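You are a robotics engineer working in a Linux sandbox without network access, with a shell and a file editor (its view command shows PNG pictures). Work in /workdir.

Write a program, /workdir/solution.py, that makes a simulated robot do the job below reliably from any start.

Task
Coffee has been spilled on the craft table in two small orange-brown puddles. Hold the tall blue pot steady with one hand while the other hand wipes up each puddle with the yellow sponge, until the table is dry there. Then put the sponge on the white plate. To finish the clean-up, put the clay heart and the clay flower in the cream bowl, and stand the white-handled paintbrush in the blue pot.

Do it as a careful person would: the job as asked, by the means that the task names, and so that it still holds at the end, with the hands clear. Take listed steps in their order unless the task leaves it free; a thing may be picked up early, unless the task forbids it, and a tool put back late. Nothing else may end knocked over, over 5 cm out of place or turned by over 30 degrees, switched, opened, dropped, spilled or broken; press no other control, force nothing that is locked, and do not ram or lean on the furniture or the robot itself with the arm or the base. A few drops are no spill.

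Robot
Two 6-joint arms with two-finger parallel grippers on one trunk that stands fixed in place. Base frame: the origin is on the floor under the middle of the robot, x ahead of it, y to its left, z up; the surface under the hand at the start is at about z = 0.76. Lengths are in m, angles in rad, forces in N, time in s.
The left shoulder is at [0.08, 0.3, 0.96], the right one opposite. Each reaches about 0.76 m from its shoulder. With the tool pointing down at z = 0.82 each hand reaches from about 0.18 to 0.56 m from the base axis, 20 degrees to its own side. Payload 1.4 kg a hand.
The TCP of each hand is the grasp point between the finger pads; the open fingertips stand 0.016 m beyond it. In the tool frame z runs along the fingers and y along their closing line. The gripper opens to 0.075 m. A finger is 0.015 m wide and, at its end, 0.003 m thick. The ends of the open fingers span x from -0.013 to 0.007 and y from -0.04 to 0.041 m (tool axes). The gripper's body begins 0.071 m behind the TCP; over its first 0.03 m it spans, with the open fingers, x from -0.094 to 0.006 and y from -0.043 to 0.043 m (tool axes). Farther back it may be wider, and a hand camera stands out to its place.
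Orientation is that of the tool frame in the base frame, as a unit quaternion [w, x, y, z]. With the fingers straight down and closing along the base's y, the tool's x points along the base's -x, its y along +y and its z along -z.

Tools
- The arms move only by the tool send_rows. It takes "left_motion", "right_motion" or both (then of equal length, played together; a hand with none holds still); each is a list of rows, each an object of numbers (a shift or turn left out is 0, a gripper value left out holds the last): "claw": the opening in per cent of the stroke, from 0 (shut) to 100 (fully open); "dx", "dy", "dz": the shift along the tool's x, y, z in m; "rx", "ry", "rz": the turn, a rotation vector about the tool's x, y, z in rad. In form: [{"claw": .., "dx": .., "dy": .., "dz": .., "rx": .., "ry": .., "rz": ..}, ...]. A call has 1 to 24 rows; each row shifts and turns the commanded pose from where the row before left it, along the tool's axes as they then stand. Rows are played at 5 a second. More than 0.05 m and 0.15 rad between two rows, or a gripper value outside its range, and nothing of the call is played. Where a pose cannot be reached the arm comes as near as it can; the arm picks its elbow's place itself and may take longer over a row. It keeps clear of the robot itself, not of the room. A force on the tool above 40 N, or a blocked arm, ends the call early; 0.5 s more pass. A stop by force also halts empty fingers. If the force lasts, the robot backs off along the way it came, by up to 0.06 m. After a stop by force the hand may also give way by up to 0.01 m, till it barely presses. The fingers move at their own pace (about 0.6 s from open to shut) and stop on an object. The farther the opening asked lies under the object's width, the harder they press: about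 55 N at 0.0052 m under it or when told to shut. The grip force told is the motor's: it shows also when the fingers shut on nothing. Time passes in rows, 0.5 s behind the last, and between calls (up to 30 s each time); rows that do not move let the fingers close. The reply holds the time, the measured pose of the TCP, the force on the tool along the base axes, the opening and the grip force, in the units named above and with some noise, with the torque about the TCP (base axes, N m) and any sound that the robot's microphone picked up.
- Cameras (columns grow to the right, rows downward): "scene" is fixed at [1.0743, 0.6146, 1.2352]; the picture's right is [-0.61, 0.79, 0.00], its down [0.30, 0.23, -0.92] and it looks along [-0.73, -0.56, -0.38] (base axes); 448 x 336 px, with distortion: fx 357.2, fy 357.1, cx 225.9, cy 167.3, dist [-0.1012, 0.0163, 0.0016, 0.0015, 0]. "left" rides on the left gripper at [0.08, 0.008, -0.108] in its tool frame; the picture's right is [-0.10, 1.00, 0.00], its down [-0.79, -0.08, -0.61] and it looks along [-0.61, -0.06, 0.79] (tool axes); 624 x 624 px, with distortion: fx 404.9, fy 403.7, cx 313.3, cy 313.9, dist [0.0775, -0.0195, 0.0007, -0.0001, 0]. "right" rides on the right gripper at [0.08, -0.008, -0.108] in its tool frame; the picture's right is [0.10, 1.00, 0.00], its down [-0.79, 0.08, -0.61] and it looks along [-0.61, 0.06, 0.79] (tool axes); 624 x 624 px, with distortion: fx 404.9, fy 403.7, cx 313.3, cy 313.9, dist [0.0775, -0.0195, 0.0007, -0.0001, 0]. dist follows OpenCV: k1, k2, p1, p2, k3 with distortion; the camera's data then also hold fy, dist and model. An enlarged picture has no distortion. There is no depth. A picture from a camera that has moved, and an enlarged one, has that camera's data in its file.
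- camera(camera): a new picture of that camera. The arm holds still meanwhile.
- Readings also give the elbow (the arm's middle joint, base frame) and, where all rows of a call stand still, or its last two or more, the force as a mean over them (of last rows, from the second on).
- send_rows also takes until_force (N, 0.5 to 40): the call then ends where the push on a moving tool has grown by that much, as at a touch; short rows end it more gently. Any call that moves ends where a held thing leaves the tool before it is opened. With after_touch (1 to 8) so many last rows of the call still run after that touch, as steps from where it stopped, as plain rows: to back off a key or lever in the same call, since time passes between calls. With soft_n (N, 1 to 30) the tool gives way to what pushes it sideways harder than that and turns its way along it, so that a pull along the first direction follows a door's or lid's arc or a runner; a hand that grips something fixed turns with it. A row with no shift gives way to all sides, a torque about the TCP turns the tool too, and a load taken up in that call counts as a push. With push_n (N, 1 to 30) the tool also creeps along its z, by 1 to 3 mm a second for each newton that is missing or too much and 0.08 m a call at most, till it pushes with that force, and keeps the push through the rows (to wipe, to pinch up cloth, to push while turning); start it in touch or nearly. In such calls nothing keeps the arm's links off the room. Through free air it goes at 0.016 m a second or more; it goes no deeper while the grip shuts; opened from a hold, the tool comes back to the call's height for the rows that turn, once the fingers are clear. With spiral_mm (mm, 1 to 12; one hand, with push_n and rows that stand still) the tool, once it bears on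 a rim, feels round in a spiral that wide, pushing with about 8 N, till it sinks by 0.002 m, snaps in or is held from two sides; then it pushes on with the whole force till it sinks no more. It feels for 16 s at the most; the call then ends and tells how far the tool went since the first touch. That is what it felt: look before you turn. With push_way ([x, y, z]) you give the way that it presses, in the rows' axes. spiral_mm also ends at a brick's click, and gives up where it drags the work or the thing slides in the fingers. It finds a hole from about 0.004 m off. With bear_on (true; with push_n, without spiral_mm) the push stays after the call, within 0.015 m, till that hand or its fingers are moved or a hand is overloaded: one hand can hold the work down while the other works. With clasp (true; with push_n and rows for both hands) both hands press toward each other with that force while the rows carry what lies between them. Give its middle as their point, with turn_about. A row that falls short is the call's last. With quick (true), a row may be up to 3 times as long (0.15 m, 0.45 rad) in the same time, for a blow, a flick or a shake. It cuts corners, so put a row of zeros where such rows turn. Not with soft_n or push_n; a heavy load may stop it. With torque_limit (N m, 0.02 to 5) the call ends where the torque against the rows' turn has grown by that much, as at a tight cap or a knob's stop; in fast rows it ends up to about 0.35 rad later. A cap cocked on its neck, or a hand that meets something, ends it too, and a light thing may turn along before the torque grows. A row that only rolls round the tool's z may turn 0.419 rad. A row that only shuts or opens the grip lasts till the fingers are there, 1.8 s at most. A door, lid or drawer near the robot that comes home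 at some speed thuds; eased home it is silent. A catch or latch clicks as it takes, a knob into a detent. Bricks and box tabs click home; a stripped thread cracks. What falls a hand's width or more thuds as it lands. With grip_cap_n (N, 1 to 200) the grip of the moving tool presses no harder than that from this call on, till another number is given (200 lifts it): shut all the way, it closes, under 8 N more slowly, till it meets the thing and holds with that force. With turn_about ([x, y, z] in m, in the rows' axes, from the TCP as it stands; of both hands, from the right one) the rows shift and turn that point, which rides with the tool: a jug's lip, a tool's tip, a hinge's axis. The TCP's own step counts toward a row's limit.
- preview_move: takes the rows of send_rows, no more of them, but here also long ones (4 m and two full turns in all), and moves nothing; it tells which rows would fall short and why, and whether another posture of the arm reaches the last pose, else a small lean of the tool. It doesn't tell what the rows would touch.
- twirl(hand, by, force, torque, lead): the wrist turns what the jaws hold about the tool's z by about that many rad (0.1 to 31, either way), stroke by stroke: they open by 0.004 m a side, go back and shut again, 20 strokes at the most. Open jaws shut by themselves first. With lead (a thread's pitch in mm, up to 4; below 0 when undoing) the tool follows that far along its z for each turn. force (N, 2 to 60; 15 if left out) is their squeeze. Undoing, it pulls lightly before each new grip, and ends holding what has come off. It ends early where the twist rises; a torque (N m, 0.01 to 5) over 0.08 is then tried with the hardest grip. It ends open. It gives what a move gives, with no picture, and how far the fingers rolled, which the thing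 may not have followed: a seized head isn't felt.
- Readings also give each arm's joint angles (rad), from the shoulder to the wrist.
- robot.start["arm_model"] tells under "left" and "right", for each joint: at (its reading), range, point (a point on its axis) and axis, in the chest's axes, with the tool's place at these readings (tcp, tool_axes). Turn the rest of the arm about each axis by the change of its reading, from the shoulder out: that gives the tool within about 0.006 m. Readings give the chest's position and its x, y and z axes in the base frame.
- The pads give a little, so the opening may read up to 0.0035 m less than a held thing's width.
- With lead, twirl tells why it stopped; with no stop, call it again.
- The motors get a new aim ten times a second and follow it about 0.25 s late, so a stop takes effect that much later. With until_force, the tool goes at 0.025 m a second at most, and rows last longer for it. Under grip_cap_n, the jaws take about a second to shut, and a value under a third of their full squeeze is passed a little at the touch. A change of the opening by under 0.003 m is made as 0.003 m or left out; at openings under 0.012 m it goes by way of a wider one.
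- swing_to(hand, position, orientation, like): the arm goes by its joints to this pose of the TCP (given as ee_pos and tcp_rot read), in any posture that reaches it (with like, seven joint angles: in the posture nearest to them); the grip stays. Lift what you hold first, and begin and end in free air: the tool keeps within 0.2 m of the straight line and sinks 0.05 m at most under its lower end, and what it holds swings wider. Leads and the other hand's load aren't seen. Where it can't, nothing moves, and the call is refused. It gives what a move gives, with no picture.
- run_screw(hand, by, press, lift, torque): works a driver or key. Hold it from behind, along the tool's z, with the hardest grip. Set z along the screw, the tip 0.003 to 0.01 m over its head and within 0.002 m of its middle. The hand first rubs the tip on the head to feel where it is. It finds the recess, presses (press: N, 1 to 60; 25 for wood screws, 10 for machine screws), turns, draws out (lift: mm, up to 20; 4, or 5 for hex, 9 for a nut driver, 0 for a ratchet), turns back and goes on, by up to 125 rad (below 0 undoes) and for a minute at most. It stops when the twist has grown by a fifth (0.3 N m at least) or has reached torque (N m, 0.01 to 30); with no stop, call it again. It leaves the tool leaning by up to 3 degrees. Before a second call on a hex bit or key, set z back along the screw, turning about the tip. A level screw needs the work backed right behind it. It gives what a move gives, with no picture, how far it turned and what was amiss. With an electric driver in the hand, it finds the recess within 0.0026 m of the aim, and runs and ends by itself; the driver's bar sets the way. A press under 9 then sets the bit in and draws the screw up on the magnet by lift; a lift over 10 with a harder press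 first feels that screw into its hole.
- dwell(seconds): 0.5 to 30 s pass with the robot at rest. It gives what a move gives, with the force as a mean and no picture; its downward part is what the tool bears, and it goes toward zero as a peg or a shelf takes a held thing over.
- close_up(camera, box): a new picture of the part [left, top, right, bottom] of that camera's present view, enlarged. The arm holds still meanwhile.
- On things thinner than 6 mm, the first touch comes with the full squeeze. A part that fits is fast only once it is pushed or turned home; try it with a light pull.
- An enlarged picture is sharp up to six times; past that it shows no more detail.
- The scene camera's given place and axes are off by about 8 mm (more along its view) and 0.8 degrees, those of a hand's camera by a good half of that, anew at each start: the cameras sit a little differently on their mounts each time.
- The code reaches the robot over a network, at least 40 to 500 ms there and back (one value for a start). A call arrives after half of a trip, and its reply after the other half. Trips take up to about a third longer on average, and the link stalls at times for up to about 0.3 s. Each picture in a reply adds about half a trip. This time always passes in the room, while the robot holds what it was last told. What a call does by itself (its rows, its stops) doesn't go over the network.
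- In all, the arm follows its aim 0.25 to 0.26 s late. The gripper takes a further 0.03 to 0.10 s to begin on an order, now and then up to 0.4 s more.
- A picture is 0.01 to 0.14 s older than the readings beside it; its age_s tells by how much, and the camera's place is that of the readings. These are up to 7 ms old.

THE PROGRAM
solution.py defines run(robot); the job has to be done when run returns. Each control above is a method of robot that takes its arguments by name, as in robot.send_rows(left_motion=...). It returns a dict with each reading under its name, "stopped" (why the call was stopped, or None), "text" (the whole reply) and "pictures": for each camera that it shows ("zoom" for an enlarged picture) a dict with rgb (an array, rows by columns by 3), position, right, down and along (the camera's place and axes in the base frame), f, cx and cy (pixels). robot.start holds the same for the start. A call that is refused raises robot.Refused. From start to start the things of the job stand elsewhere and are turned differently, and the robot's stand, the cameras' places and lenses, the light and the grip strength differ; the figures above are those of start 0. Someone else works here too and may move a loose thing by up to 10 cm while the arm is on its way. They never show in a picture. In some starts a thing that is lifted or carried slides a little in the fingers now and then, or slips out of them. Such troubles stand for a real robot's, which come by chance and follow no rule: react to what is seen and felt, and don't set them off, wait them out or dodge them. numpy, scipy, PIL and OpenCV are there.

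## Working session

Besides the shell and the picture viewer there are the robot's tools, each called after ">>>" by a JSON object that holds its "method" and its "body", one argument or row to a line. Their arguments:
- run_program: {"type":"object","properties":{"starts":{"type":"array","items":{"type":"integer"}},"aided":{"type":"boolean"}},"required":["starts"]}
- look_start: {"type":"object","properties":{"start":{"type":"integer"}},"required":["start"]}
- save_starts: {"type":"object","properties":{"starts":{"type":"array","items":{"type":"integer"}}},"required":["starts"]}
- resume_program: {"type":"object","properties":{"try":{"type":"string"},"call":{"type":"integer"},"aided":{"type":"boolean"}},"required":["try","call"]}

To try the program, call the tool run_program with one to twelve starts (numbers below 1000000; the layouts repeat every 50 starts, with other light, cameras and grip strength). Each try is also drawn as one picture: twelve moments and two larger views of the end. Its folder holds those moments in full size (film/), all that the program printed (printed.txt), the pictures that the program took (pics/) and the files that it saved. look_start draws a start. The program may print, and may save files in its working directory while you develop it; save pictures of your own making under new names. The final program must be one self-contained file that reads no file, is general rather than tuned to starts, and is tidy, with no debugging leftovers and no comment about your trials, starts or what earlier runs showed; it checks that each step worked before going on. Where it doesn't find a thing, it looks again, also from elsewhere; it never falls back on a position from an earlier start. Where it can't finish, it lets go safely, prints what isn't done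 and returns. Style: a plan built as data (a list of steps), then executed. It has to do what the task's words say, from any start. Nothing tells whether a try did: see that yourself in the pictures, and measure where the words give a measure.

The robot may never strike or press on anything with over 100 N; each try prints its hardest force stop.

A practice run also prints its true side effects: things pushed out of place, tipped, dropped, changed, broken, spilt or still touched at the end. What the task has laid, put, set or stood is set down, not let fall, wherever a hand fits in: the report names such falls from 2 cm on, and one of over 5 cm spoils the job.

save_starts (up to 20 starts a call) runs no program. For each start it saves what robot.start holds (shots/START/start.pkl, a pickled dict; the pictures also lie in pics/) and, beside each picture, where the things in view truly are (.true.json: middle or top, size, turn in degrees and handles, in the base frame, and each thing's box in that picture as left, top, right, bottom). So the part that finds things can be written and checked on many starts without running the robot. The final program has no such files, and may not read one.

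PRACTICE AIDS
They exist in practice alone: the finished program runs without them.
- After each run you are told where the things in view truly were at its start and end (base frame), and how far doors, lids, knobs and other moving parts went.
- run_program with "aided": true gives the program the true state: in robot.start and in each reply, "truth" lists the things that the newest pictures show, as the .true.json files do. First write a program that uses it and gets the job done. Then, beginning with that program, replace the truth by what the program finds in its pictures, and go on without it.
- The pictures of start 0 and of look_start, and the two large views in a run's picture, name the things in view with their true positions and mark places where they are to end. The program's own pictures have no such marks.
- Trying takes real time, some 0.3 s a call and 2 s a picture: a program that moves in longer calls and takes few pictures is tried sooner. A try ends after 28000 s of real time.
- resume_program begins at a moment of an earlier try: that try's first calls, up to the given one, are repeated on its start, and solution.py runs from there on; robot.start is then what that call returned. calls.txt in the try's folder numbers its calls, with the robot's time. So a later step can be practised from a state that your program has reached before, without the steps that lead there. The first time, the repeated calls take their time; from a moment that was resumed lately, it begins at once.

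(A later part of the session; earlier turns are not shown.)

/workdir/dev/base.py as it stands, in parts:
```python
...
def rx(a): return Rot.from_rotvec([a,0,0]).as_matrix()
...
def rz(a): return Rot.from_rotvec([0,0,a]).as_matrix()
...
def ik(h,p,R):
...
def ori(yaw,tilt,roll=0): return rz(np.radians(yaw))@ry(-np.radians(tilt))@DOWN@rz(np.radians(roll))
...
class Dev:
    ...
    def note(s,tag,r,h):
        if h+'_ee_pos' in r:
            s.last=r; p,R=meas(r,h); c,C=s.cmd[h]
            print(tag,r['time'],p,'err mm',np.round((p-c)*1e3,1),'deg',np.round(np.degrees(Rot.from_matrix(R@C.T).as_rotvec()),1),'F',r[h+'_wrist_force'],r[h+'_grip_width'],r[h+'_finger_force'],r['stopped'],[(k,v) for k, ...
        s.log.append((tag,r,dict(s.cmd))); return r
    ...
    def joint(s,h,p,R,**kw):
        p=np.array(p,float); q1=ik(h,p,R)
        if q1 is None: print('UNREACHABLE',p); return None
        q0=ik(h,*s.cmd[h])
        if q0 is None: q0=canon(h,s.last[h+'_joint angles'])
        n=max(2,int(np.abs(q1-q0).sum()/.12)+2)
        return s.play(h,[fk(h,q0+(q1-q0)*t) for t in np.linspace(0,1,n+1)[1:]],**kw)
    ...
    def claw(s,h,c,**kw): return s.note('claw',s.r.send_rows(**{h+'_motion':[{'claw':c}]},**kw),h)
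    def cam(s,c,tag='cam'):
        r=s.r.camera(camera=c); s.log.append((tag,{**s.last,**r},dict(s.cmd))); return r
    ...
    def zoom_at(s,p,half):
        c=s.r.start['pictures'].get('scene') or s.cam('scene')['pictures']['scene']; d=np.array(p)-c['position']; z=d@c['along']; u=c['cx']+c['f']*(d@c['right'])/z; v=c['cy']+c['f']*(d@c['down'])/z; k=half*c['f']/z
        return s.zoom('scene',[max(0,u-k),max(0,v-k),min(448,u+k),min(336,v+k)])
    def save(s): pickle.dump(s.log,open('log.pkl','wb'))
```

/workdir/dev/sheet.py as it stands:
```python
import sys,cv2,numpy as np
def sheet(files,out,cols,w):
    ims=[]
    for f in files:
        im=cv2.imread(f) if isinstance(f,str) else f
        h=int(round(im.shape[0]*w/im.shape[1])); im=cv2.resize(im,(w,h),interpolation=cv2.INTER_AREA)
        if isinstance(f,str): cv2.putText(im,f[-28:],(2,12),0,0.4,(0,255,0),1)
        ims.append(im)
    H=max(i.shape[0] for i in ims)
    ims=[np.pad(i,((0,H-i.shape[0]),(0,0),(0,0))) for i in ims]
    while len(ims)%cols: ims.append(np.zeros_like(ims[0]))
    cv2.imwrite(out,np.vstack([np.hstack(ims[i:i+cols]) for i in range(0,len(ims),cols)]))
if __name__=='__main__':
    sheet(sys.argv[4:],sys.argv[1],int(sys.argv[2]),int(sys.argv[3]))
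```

>>> {"method": "run_program", "body": {
  "starts": [0],
  "aided": true
}}

```text
start 0: the program ran to its end; ended at 47 s after 30 calls; force stops 0; side effects: none; picture: runs/004_start0/film.png
truly, at the start (base frame, m): brush pot middle [0.402, -0.208, 0.808], turned 84.0 degrees; sponge middle [0.461, 0.083, 0.776]; side plate middle [0.417, 0.313, 0.77], turned 26.0 degrees; clay heart middle [0.59, -0.275, 0.766], turned 180.0 degrees; cereal bowl middle [0.439, -0.463, 0.794], turned -68.0 degrees; clay flower middle [0.556, -0.115, 0.777], turned -118.0 degrees; flat paintbrush middle [0.397, -0.325, 0.764], turned 177.0 degrees; brush pot top [0.402, -0.208, 0.764], turned 84.0 degrees
truly, at the end (base frame, m): brush pot middle [0.402, -0.208, 0.808], turned 84.0 degrees; sponge middle [0.461, 0.083, 0.776]; side plate middle [0.417, 0.313, 0.77], turned 26.0 degrees; clay heart middle [0.59, -0.275, 0.766], turned 180.0 degrees; cereal bowl middle [0.439, -0.463, 0.794], turned -68.0 degrees; clay flower middle [0.556, -0.115, 0.777], turned -118.0 degrees; flat paintbrush middle [0.397, -0.325, 0.764], turned 177.0 degrees; brush pot top [0.402, -0.208, 0.764], turned 84.0 degrees; tumbler middle [0.54, 0.66, 0.806], turned 180.0 degrees; crisp middle [0.811, 0.286, 0.785], turned -174.0 degrees; tea biscuit middle [0.775, 0.138, 0.792], turned 177.0 degrees; tea biscuit middle [0.818, 0.235, 0.784], turned 179.0 degrees; tea biscuit middle [0.813, 0.204, 0.786], turned 178.0 degrees; crisp middle [0.833, 0.299, 0.789], turned -178.0 degrees; tea biscuit middle [0.793, 0.145, 0.789], turned 177.0 degrees; tea biscuit middle [0.831, 0.263, 0.783], turned 180.0 degrees
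truly, parts that move: raw sienna bottle flip lid turns from 0 (shut) to 150 (open) degrees: 0 at the start, 0 to 0 on the way, 0 at the end; silver bottle flip lid turns from 0 (shut) to 150 (open) degrees: -0 at the start, -0 to -0 on the way, -0 at the end
taken
move 4.0 [ 0.4981 -0.1324  0.9317] err mm [-1.9 -2.4  1.7] deg [ 0.2  0.2 -0.3] F [1.9, 1.5, 1.0] 0.0751 0.0 None []
move 5.8 [ 0.5367 -0.1293  0.8622] err mm [-3.3  0.7  2.2] deg [-0.1  0.1 -0. ] F [-9.3, -1.8, 0.3] 0.0751 0.1 None []
move 7.6 [ 0.503  -0.1291  0.9161] err mm [ 3.   0.9 -3.9] deg [0.3 0.  0.3] F [6.1, 2.3, 0.0] 0.0751 0.1 None []
move 9.9 [ 0.5346 -0.2743  0.9335] err mm [-0.4  0.7  3.5] deg [ 0.  -0.3  0.4] F [0.0, 1.5, -0.8] 0.0751 0.1 None []
move 12.0 [ 0.575  -0.2729  0.8145] err mm [0.  2.1 4.5] deg [0.  0.  0.4] F [-4.9, 0.5, 1.3] 0.0751 0.0 None []
move 14.2 [ 0.5342 -0.2738  0.9093] err mm [ -0.8   1.2 -10.7] deg [-0.1  1.5  0.3] F [0.7, -0.4, -2.9] 0.0751 0.1 None []
move 17.0 [ 0.4131 -0.3189  0.927 ] err mm [ 3.1  1.1 -3. ] deg [-0.2  0.1  0.1] F [6.1, 0.3, 0.9] 0.0751 0.0 None []
move 18.7 [ 0.4492 -0.3194  0.921 ] err mm [-0.8  0.6  1. ] deg [-0.2 -0.6  0.2] F [-5.9, -0.2, -1.6] 0.0751 0.1 None []
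move 20.9 [ 0.3639 -0.3175  0.9272] err mm [ 3.9  2.5 -2.8] deg [0.3 0.3 0.1] F [5.0, -0.1, 0.1] 0.0751 0.1 None []
move 23.2 [ 0.4023 -0.319   0.8041] err mm [2.3 1.  4.1] deg [ 0.3 -0.5  0.2] F [0.6, -1.0, 1.3] 0.0751 0.0 None []
claw 24.8 [ 0.4022 -0.3198  0.8027] err mm [2.2 0.2 2.7] deg [ 0.3 -0.5  0.2] F [-0.6, 1.2, 1.5] 0.0 42.1 None []
claw 26.4 [ 0.4011 -0.3193  0.8017] err mm [1.1 0.7 1.7] deg [ 0.2 -0.5  0.2] F [0.4, -0.6, 1.8] 0.0381 0.1 None []
claw 27.8 [ 0.401  -0.3192  0.8017] err mm [1.  0.8 1.7] deg [ 0.1 -0.3  0.3] F [-0.7, -0.6, 0.9] 0.0751 0.0 None []
move 30.5 [ 0.3593 -0.3178  0.9733] err mm [-0.7  2.2 -6.7] deg [0.3 1.  0.1] F [4.6, 0.3, -1.1] 0.0751 0.1 None []
4.41 times; it has an f, cx and cy of its own {'position': array([1.0743, 0.6146, 1.2352]), 'right': array([-0.6102,  0.7922,  0.    ]), 'down': array([ 0.3036,  0.2338, -0.9237]), 'along': array([-0.7318, -0.5636, -0.3832]), 'f': 1576.7, 'cx': 658.0, 'cy': 10.6, 'age_s': 0.041, 'rgb': (333, 448, 3)}
move 34.0 [0.4183 0.3288 0.8633] err mm [-1.7 -1.2  3.3] deg [ 0.1  0.1 -0.8] F [-4.6, -1.4, -0.5] 0.0751 0.1 None []
move 38.8 [0.4192 0.3295 0.8576] err mm [-0.8 -0.5 -2.4] deg [-0.1  0.5 -0.2] F [4.8, 0.8, -0.5] 0.0751 0.0 None []
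move 44.5 [0.3927 0.3316 0.8614] err mm [-1.5  1.7  1.3] deg [-0.1 -0.1  0.4] F [-3.9, -0.2, -0.3] 0.0751 0.1 None []
move 46.4 [0.4184 0.332  0.862 ] err mm [-1.6  2.   2. ] deg [-0.  -0.3  0.3] F [-2.1, 0.8, 0.8] 0.0751 0.1 None []
```

```bash
cd /workdir; ls runs/004_start0 runs/004_start0/pics | tr '\n' ' '; python3 dev/sheet.py out/a.jpg 3 560 $(ls runs/004_start0/pics/*right.png | tail -n 6); python3 dev/sheet.py out/b.jpg 3 560 runs/004_start0/pics/*zoom.png
```

```text
runs/004_start0: calls.txt film film.png log.pkl pics printed.txt solution.py  runs/004_start0/pics: 000_left.json 000_left.png 000_right.json 000_right.png 000_scene.json 000_scene.png 001_scene.json 001_scene.png 005_right.json 005_right.png 010_right.json 010_right.png 015_right.json 015_right.png 019_right.json 019_right.png 021_right.json 021_right.png 023_right.json 023_right.png 027_zoom.json 027_zoom.png 029_zoom.json 029_zoom.png 032_zoom.json 032_zoom.png 036_zoom.json 036_zoom.png 037_zoom.json 037_zoom.png 
```

View /workdir/out/a.jpg

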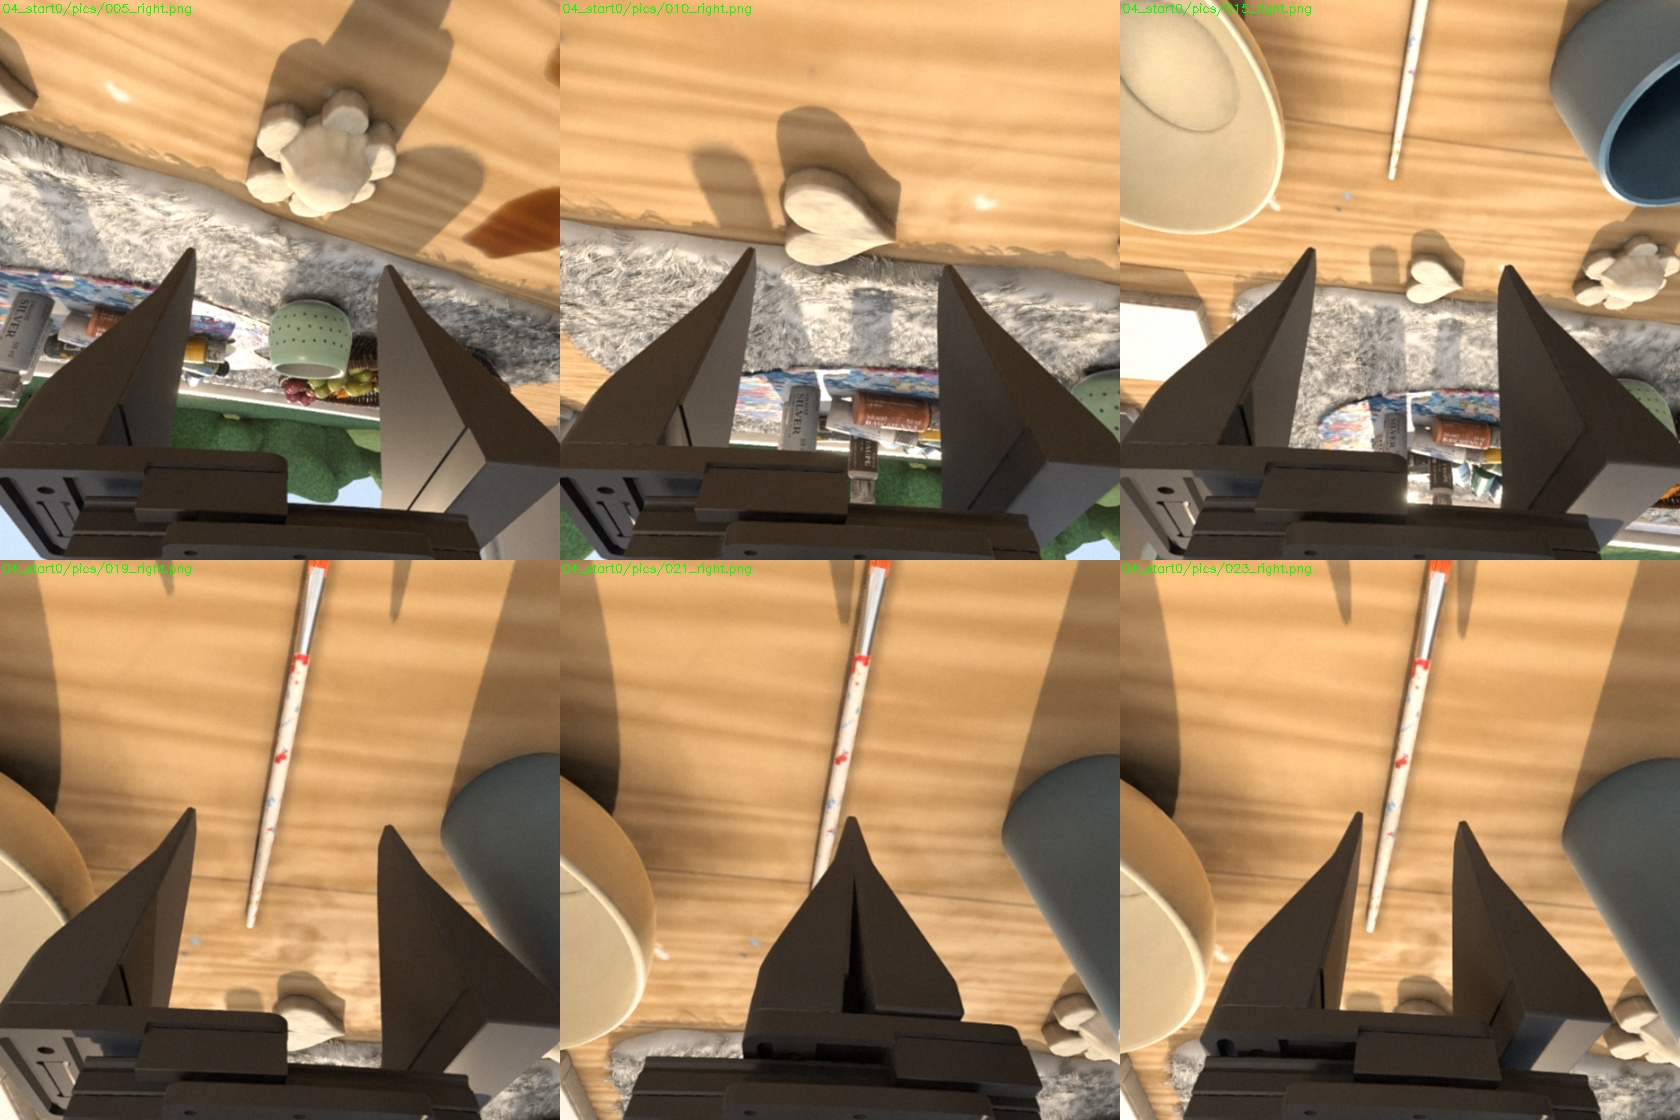

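View /workdir/out/b.jpg

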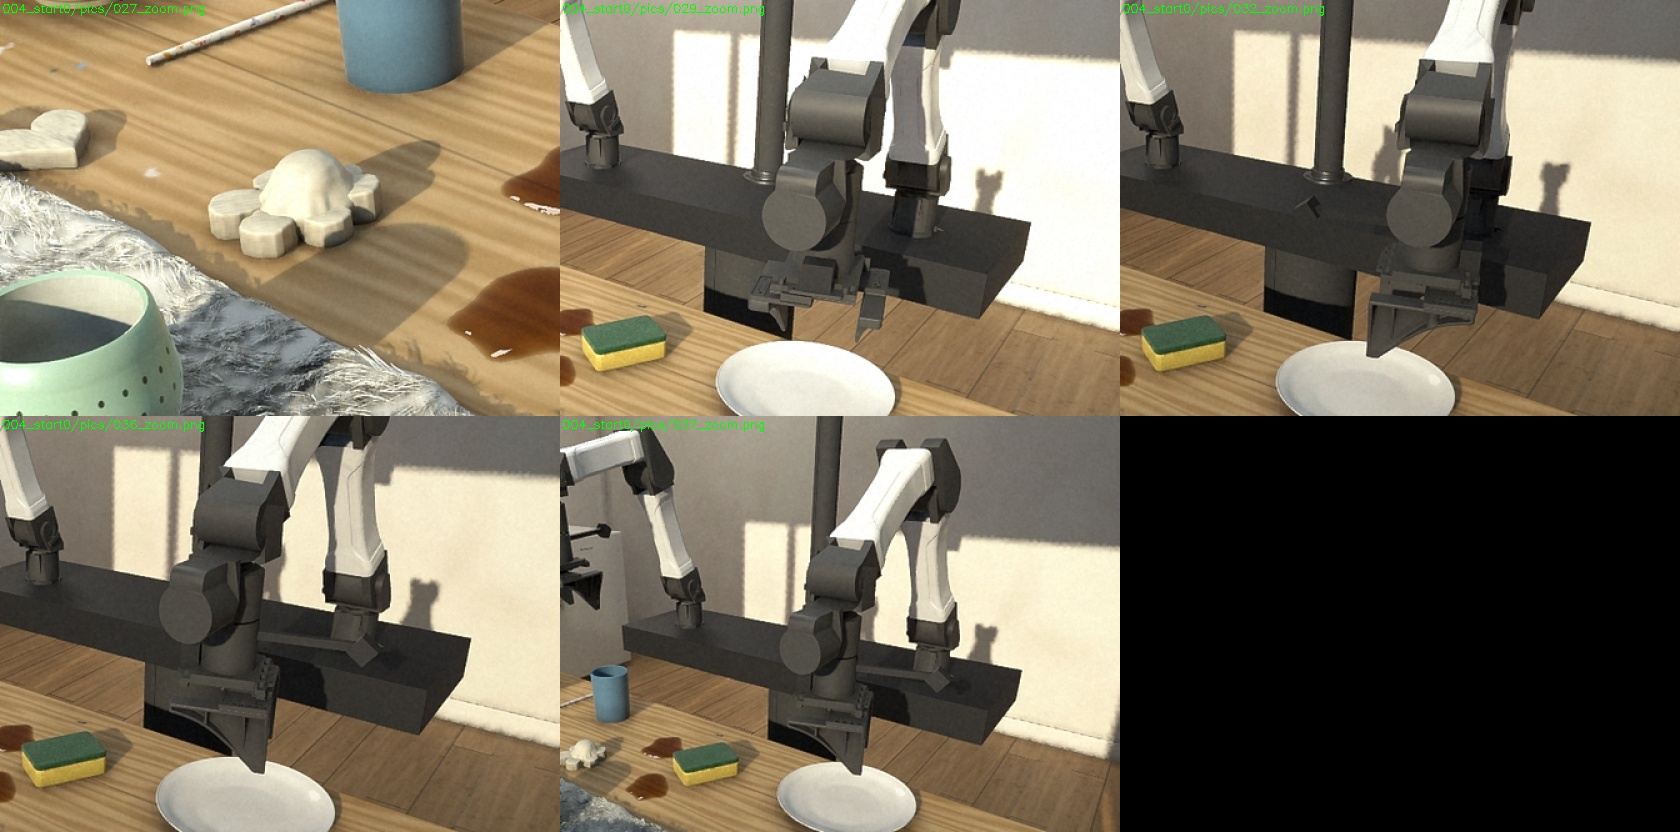

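```bash
cd /workdir; cat > dev/truepose.py <<'E'
import sys; sys.path.insert(0,'/workdir/dev')
from base import *
import json
from scipy.optimize import least_squares
def camRt(p):
    M=np.array([p['right'],p['down'],p['along']]).T; u,_,v=np.linalg.svd(M); return u@v,np.array(p['position'])
def proj(p,R,t,X):
    c=(X-t)@R; x=c[:,0]/c[:,2];y=c[:,1]/c[:,2]; k1,k2,p1,p2,k3=p.get('dist',[0]*5); r=x*x+y*y; g=1+k1*r+k2*r*r
    return np.c_[p['cx']+p['f']*(x*g+2*p1*x*y+p2*(r+2*x*x)),p['cy']+p.get('fy',p['f'])*(y*g+p1*(r+2*y*y)+2*p2*x*y)]
A=np.linspace(0,2*np.pi,90,endpoint=False)
def ring(c,r,z): return np.c_[c[0]+r*np.cos(A),c[1]+r*np.sin(A),A*0+z]
P0=dict(pr=.0355,pb=.033,br=.0745,bm=.055,bb=.035,lr=.0995,lb=.06,sl=.045,sw=.03)
def shape(t,P=P0):
    n=t['name'];c=t.get('centre')
    if n=='brush pot': return np.r_[ring(c,P['pr'],.854),ring(c,P['pb'],.761)]
    if n=='cereal bowl': return np.r_[ring(c,P['br'],.827),ring(c,P['bm'],.785),ring(c,P['bb'],.76)]
    if n=='side plate': return np.r_[ring(c,P['lr'],.779),ring(c,P['lb'],.76)]
    if n=='flat paintbrush':
        return np.array([[a,b,z] for a in(-.093,.093) for b in(-.003,.003) for z in(-.001,.001)])@rz(np.radians(t['yaw'])).T+c
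    if n=='sponge':
        k=np.array(t['corners'])[:,:2]; k=k.mean(0)+(k-k.mean(0))*.975; return np.r_[np.c_[k,[.762]*4],np.c_[k,[.791]*4]]
def fit(p,things,prior=1):
    R,t=camRt(p); o=[(shape(x),np.array(x['box'])) for x in things if 'box' in x and shape(x) is not None and min(x['box'])>-60 and max(x['box'])<684]
    def f(v):
        r=[]
        for X,b in o:
            u=proj(p,Rot.from_rotvec(v[:3]).as_matrix()@R,t+v[3:],X); r+=[*(u.min(0)-b[:2]),*(u.max(0)-b[2:])]
        return np.r_[r,prior*v[:3]/.15,prior*v[3:]/.03]
    s=least_squares(f,np.zeros(6),loss='soft_l1',x_scale=.01); return s.x,len(o),np.sqrt(np.mean(s.fun**2)),np.sqrt(np.diag(np.linalg.inv(s.jac.T@s.jac)))
if __name__=='__main__':
  for h in('right','left'):
    V=[]
    for s in range(40):
        st=pickle.load(open(f'shots/{s}/start.pkl','rb')); p=st['pictures'][h]
        v,n,e,sd=fit(p,json.load(open(f'shots/{s}/pics/000_{h}.true.json'))['things'])
        if n>=3:
            tcp=v[3:]+np.cross(v[:3],np.array(st[h+'_ee_pos'])-p['position']); V.append(np.r_[np.degrees(v[:3]),v[3:]*1e3,tcp*1e3])
            if len(V)<16: print(s,h,n,round(e,1),np.round(V[-1],1),np.round(sd[3:]*1e3,1))
    print(np.mean(V,0),np.std(V,0))
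E
python3 dev/truepose.py
```

```text
0 right 4 13.6 [-1.5  4.3  2.   9.8 -8.5 13.9  1.5 -8.5  7.6] [5.2 3.7 5. ]
1 right 4 13.0 [-2.3  7.8  0.  35.8  4.  24.8 21.3 -0.3 13.4] [6.6 4.  5.9]
2 right 4 11.0 [-3.1  0.5 -2.9 -6.4 13.8 24.9 -6.9  4.2 23.8] [6.6 3.7 6.8]
3 right 3 1.1 [  1.1  -2.    0.5   6.6  -4.6 -13.5  10.3  -2.  -10.6] [4.6 2.7 3.3]
5 right 4 10.0 [-3.2 -0.4  0.9 -9.7 -1.4  6.9 -9.1 -6.2  7.1] [5.2 3.8 8. ]
6 right 4 46.7 [ -3.5   0.3  -2.3 -10.2   5.9  -2.5 -10.4  -3.9  -3.5] [7.5 3.4 8.3]
7 right 5 36.3 [ -2.6   0.9  -1.1 -17.4   7.8  10.9 -19.    1.5   9.1] [6.6 6.2 6.9]
8 right 4 7.9 [-0.9  1.2 -1.7  3.1  0.6 -7.5  1.1 -3.6 -9.3] [9.8 2.9 9.4]
9 right 3 12.4 [  9.6  -6.2   3.5  -1.1 -56.  -57.   10.  -33.2 -47.4] [ 9.1 13.2 19.4]
10 right 4 6.5 [-1.8  1.7  4.  18.7  6.  14.7 15.1  8.3 12.1] [14.7  5.2 12.5]
11 right 4 23.8 [-0.2 -1.5  0.2 -5.8  6.5 -0.5 -3.   6.5  1.6] [5.7 3.3 3.4]
13 right 3 18.7 [ -3.8  -8.4  -3.5 -49.3  41.9 -21.6 -33.1  29.9 -10.1] [28.5 31.2 14.5]
14 right 3 27.9 [ 11.4   1.7   3.6  15.5 -95.  -19.8  11.9 -68.6 -20.7] [ 7.3 25.1 15.9]
15 right 4 4.8 [-2.1  1.6  0.8  2.   3.3  5.3 -1.   0.4  2.8] [9.7 4.6 6.6]
16 right 3 1.7 [ -0.6   4.9   0.5  25.9 -21.5  17.5  16.6 -21.9  10.6] [7.3 9.1 7.1]
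[-0.2648  1.0993 -0.1331  4.2785  0.1461  7.3489  2.263  -0.5191  5.7231] [ 3.1554  5.1597  2.4063 26.1063 23.649  32.1386 17.47   17.1372 25.7351]
2 left 4 13.4 [  9.9  12.3  -0.8  69.2 -69.   74.2  45.9 -51.6  55.5] [15.   5.2  5.8]
3 left 3 8.0 [ 2.6 13.7 -0.1 76.9 10.  75.6 51.1 14.7 56.2] [11.7  4.7  3.6]
4 left 5 27.6 [ 1.3  5.9 -3.  22.1  2.  59.5 10.4  0.1 51. ] [16.7  7.5 21.1]
5 left 4 8.3 [  1.9  -1.6   3.6  -1.2 -37.9  -1.2   2.4 -29.2   0.8] [5.7 6.1 6.6]
7 left 4 17.6 [  4.   -0.9   2.2  -2.   -6.9 -12.7   0.    3.8 -12. ] [3.5 4.5 3.6]
8 left 5 32.3 [  5.   -3.4   2.5 -56.7 -43.9  17.2 -50.  -31.   21.4] [14.4 16.2  9.4]
10 left 5 33.6 [ 0.2  3.1  1.  -3.7 -0.1 83.7 -9.5  1.5 79.5] [17.1 11.1 42.7]
11 left 4 23.3 [ 0.8  5.6 -2.1 31.7 16.8 41.  20.8 15.5 33.1] [18.3 29.1 10.2]
12 left 4 13.4 [  3.4   1.3   3.6 -10.3 -39.1  56.5 -12.3 -27.8  54.3] [ 9.9 27.   8. ]
13 left 4 25.2 [   7.1    0.1    4.4  -45.4 -107.3   80.1  -45.   -87.8   78.9] [22.4 10.5 53.5]
14 left 5 39.4 [ 0.1  1.7  1.6 -2.5 28.3  1.8 -5.4 30.8 -0.7] [12.2 14.3  4.1]
15 left 4 7.2 [-0.2  1.1  2.3 -6.9 10.6 -1.9 -8.6 13.3 -3.4] [5.7 6.2 4.9]
16 left 5 27.5 [  1.1  -4.9   2.5 -36.9 -13.1  -7.6 -27.1  -7.5  -1. ] [8.9 5.5 8.9]
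17 left 4 12.7 [  0.9  10.9   4.   63.3 -37.9 110.9  43.2 -30.8  95.6] [10.  16.8  5. ]
18 left 5 17.7 [  2.9  14.6  -1.   54.4  -8.8 171.7  26.8  -4.6 150.8] [10.4 11.2  5.6]
[  4.0009   6.32     1.3234  21.4978 -29.2203  62.3065   9.8068 -19.8542  52.8674] [ 3.8645  7.498   3.1313 53.3496 43.5292 44.1162 40.1207 34.6864 36.6718]
```

```bash
cd /workdir; python3 - <<'E'
import sys; sys.path.insert(0,'dev')
from truepose import *
for s,h in((0,'right'),(1,'right'),(5,'right'),(0,'scene'),(3,'left')):
    st=pickle.load(open(f'shots/{s}/start.pkl','rb')); p=st['pictures'][h]
    T=json.load(open(f'shots/{s}/pics/000_{h}.true.json'))['things']
    v,n,e,sd=fit(p,T); R,t=camRt(p)
    for x in T:
        if 'box' in x and shape(x) is not None:
            u=proj(p,Rot.from_rotvec(v[:3]).as_matrix()@R,t+v[3:],shape(x)); print(s,h,x['name'],x['box'],np.round(np.r_[u.min(0),u.max(0)]-x['box'],1))
E
```

```text
0 right brush pot [314, 209, 405, 331] [ 0.9  2.6 -2.4 -5.1]
0 right sponge [555, 283, 632, 380] [-1.6  0.1 51.9 -0.7]
0 right cereal bowl [-6, 188, 149, 348] [-36.1   0.5  -0.3  -4.7]
0 right flat paintbrush [224, 117, 244, 305] [ 1.4  2.3  1.3 -0.2]
1 right brush pot [244, 257, 329, 374] [ 0.2  0.9 -3.9 -8. ]
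1 right sponge [561, 303, 632, 393] [-1.   0.4 41.4 -2.3]
1 right cereal bowl [-6, 210, 134, 364] [-42.8   0.4   0.1  -4.2]
1 right flat paintbrush [212, 125, 224, 314] [4.7 5.6 0.5 0.3]
5 right brush pot [316, 251, 399, 366] [ 0.5  3.8 -4.2 -1. ]
5 right sponge [589, 301, 632, 389] [-4.2 -0.4 40.2  0.2]
5 right cereal bowl [-5, 288, 119, 398] [-20.4  -0.3   8.8   0.2]
5 right flat paintbrush [224, 228, 308, 349] [ 0.2  3.4  0.7 -3.6]
0 scene brush pot [136, 146, 161, 182] [ 0.3  0.2 -0.  -0.4]
0 scene sponge [188, 193, 229, 221] [ 0.8  1.2 -0.8  0.1]
0 scene side plate [254, 206, 339, 254] [-0.5  0.3  0.3 -0.6]
0 scene cereal bowl [71, 138, 114, 167] [-0.8  0.7 -0.1  0.2]
0 scene flat paintbrush [105, 163, 138, 177] [-0.4 -4.2 12.6 -0.2]
3 left sponge [313, 281, 408, 365] [ 1.1  1.8 -0.5 -0.6]
3 left side plate [448, 171, 633, 350] [-10.3   0.    0.4  -0.1]
3 left flat paintbrush [-5, 266, 113, 366] [ -0.5 -30.7   8.9   3.4]
```

```bash
cd /workdir; cat > dev/e3.py <<'E'
def run(robot):
    d=Dev(robot); rng=np.random.default_rng(1)
    try:
        d.joint('left',[.25,.42,1.0],ori(30,0))
        h='right'; d.claw(h,0); d.cam(h)
        n=0
        while n<36:
            p=np.array([rng.uniform(.27,.58),rng.uniform(-.45,.05),rng.uniform(.92,1.05)])
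            az=np.degrees(np.arctan2(p[1]+.3,p[0]-.06))
            R=rz(np.radians(az))@rx(rng.uniform(-.3,.3))@ori(0,rng.uniform(-15,35),rng.uniform(-70,70)*(n%2))
            if ik(h,p,R) is None: continue
            c=p+R@[.08,0,-.108]; a=R@[-.4,0,.9]; g=c+a*(.76-c[2])/a[2]
            if not(.42<g[0]<.68 and -.42<g[1]<.1) or c[0]<.2: continue
            n+=1; r=d.joint(h,p,R); d.cam(h)
        d.joint(h,[.25,-.42,1.0],ori(-30,0))
        for y in(-.4,-.15,.1,.35): d.zoom_at([.5,y,.78],.22)
    finally: d.save()
E
cat dev/base.py dev/e3.py | sed "s/^            print(tag/            0 and print(tag/" > solution.py
```

```text
(no output)
```

>>> {"method": "run_program", "body": {
  "starts": [0,3,4],
  "aided": true
}}

```text
start 0: the program ran to its end; ended at 191 s after 87 calls; force stops 0; side effects: none; picture: runs/005_start0/film.png
truly, at the start (base frame, m): brush pot middle [0.402, -0.208, 0.808], turned 84.0 degrees; sponge middle [0.461, 0.083, 0.776]; side plate middle [0.417, 0.313, 0.77], turned 26.0 degrees; clay heart middle [0.59, -0.275, 0.766], turned 180.0 degrees; cereal bowl middle [0.439, -0.463, 0.794], turned -68.0 degrees; clay flower middle [0.556, -0.115, 0.777], turned -118.0 degrees; flat paintbrush middle [0.397, -0.325, 0.764], turned 177.0 degrees; brush pot top [0.402, -0.208, 0.764], turned 84.0 degrees
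truly, at the end (base frame, m): brush pot middle [0.402, -0.208, 0.808], turned 84.0 degrees; sponge middle [0.461, 0.083, 0.776]; side plate middle [0.417, 0.313, 0.77], turned 26.0 degrees; clay heart middle [0.59, -0.275, 0.766], turned 180.0 degrees; cereal bowl middle [0.439, -0.463, 0.794], turned -68.0 degrees; clay flower middle [0.556, -0.115, 0.777], turned -118.0 degrees; flat paintbrush middle [0.397, -0.325, 0.764], turned 177.0 degrees; brush pot top [0.402, -0.208, 0.764], turned 84.0 degrees; tumbler middle [0.54, 0.66, 0.806], turned 180.0 degrees; right table drawer middle [0.529, -0.39, 0.653], slid to 0.0 (shut 0.0, open 0.33)
truly, parts that move: silver bottle flip lid turns from 0 (shut) to 150 (open) degrees: -0 at the start, -0 to -0 on the way, -0 at the end; raw sienna bottle flip lid turns from 0 (shut) to 150 (open) degrees: 0 at the start, 0 to 0 on the way, 0 at the end; right table drawer slides from 0 (shut) to 330 (open) mm: 0 at the start, 0 to 0 on the way, 0 at the end

start 3: the program ran to its end; ended at 212 s after 87 calls; force stops 0; side effects: none; picture: runs/005_start3/film.png
truly, at the start (base frame, m): brush pot middle [0.565, -0.129, 0.808], turned -41.0 degrees; sponge middle [0.46, 0.152, 0.776]; side plate middle [0.413, 0.34, 0.77], turned -100.0 degrees; clay heart middle [0.59, -0.225, 0.766], turned 180.0 degrees; cereal bowl middle [0.389, -0.38, 0.794], turned -6.0 degrees; clay flower middle [0.558, -0.022, 0.777], turned 88.0 degrees; flat paintbrush middle [0.41, -0.182, 0.764], turned -156.0 degrees; brush pot top [0.565, -0.129, 0.764], turned -41.0 degrees; fine paintbrush middle [0.43, -0.733, 0.764], turned -89.0 degrees; red paint dish middle [0.55, -0.63, 0.773], turned 180.0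 degrees; wide paintbrush middle [0.47, -0.733, 0.764], turned -89.0 degrees
truly, at the end (base frame, m): brush pot middle [0.565, -0.129, 0.808], turned -41.0 degrees; sponge middle [0.46, 0.152, 0.776]; side plate middle [0.413, 0.34, 0.77], turned -100.0 degrees; clay heart middle [0.59, -0.225, 0.766], turned 180.0 degrees; cereal bowl middle [0.389, -0.38, 0.794], turned -6.0 degrees; clay flower middle [0.558, -0.022, 0.777], turned 88.0 degrees; flat paintbrush middle [0.41, -0.182, 0.764], turned -156.0 degrees; brush pot top [0.565, -0.129, 0.764], turned -41.0 degrees; fine paintbrush middle [0.43, -0.733, 0.764], turned -89.0 degrees; red paint dish middle [0.55, -0.63, 0.773], turned 180.0 degrees; left table drawer middle [0.53, 0.38, 0.653], slid to 0.0 (shut 0.0, open 0.33)
truly, parts that move: left table drawer slides from 0 (shut) to 330 (open) mm: 0 at the start, 0 to 0 on the way, 0 at the end; right table drawer slides from 0 (shut) to 330 (open) mm: 0 at the start, 0 to 0 on the way, 0 at the end; silver bottle flip lid turns from 0 (shut) to 150 (open) degrees: -0 at the start, -0 to -0 on the way, -0 at the end; raw sienna bottle flip lid turns from 0 (shut) to 150 (open) degrees: 0 at the start, 0 to 0 on the way, 0 at the end

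start 4: the program ran to its end; ended at 216 s after 88 calls; force stops 0; side effects: none; picture: runs/005_start4/film.png
truly, at the start (base frame, m): brush pot middle [0.472, -0.16, 0.808], turned 76.0 degrees; sponge middle [0.481, 0.134, 0.776]; side plate middle [0.465, 0.313, 0.77], turned -169.0 degrees; clay heart middle [0.64, -0.225, 0.766], turned 180.0 degrees; cereal bowl middle [0.487, -0.366, 0.794], turned 86.0 degrees; clay flower middle [0.631, -0.13, 0.777], turned 180.0 degrees; flat paintbrush middle [0.563, -0.124, 0.764], turned 88.0 degrees; brush pot top [0.472, -0.16, 0.764], turned 76.0 degrees; fine paintbrush middle [0.48, -0.733, 0.764], turned -89.0 degrees
truly, at the end (base frame, m): brush pot middle [0.472, -0.16, 0.808], turned 76.0 degrees; sponge middle [0.481, 0.134, 0.776]; side plate middle [0.465, 0.313, 0.77], turned -169.0 degrees; clay heart middle [0.64, -0.225, 0.766], turned 180.0 degrees; cereal bowl middle [0.487, -0.366, 0.794], turned 86.0 degrees; clay flower middle [0.631, -0.13, 0.777], turned 180.0 degrees; flat paintbrush middle [0.563, -0.124, 0.764], turned 88.0 degrees; brush pot top [0.472, -0.16, 0.764], turned 76.0 degrees
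truly, parts that move: right table drawer slides from 0 (shut) to 330 (open) mm: 0 at the start, 0 to 0 on the way, 0 at the end; silver bottle flip lid turns from 0 (shut) to 150 (open) degrees: -0 at the start, -0 to -0 on the way, -0 at the end
```

```bash
cd /workdir; df -h . | tail -1; du -sh runs; python3 dev/sheet.py out/a.jpg 4 400 $(ls runs/005_start3/pics/*right.png | sed -n '2,5p') $(ls runs/005_start4/pics/*right.png | sed -n '6,9p') runs/005_start[34]/pics/*zoom.png
```

```text
/dev/vda        252G  1.8G   80G   3% /
253M	runs
```

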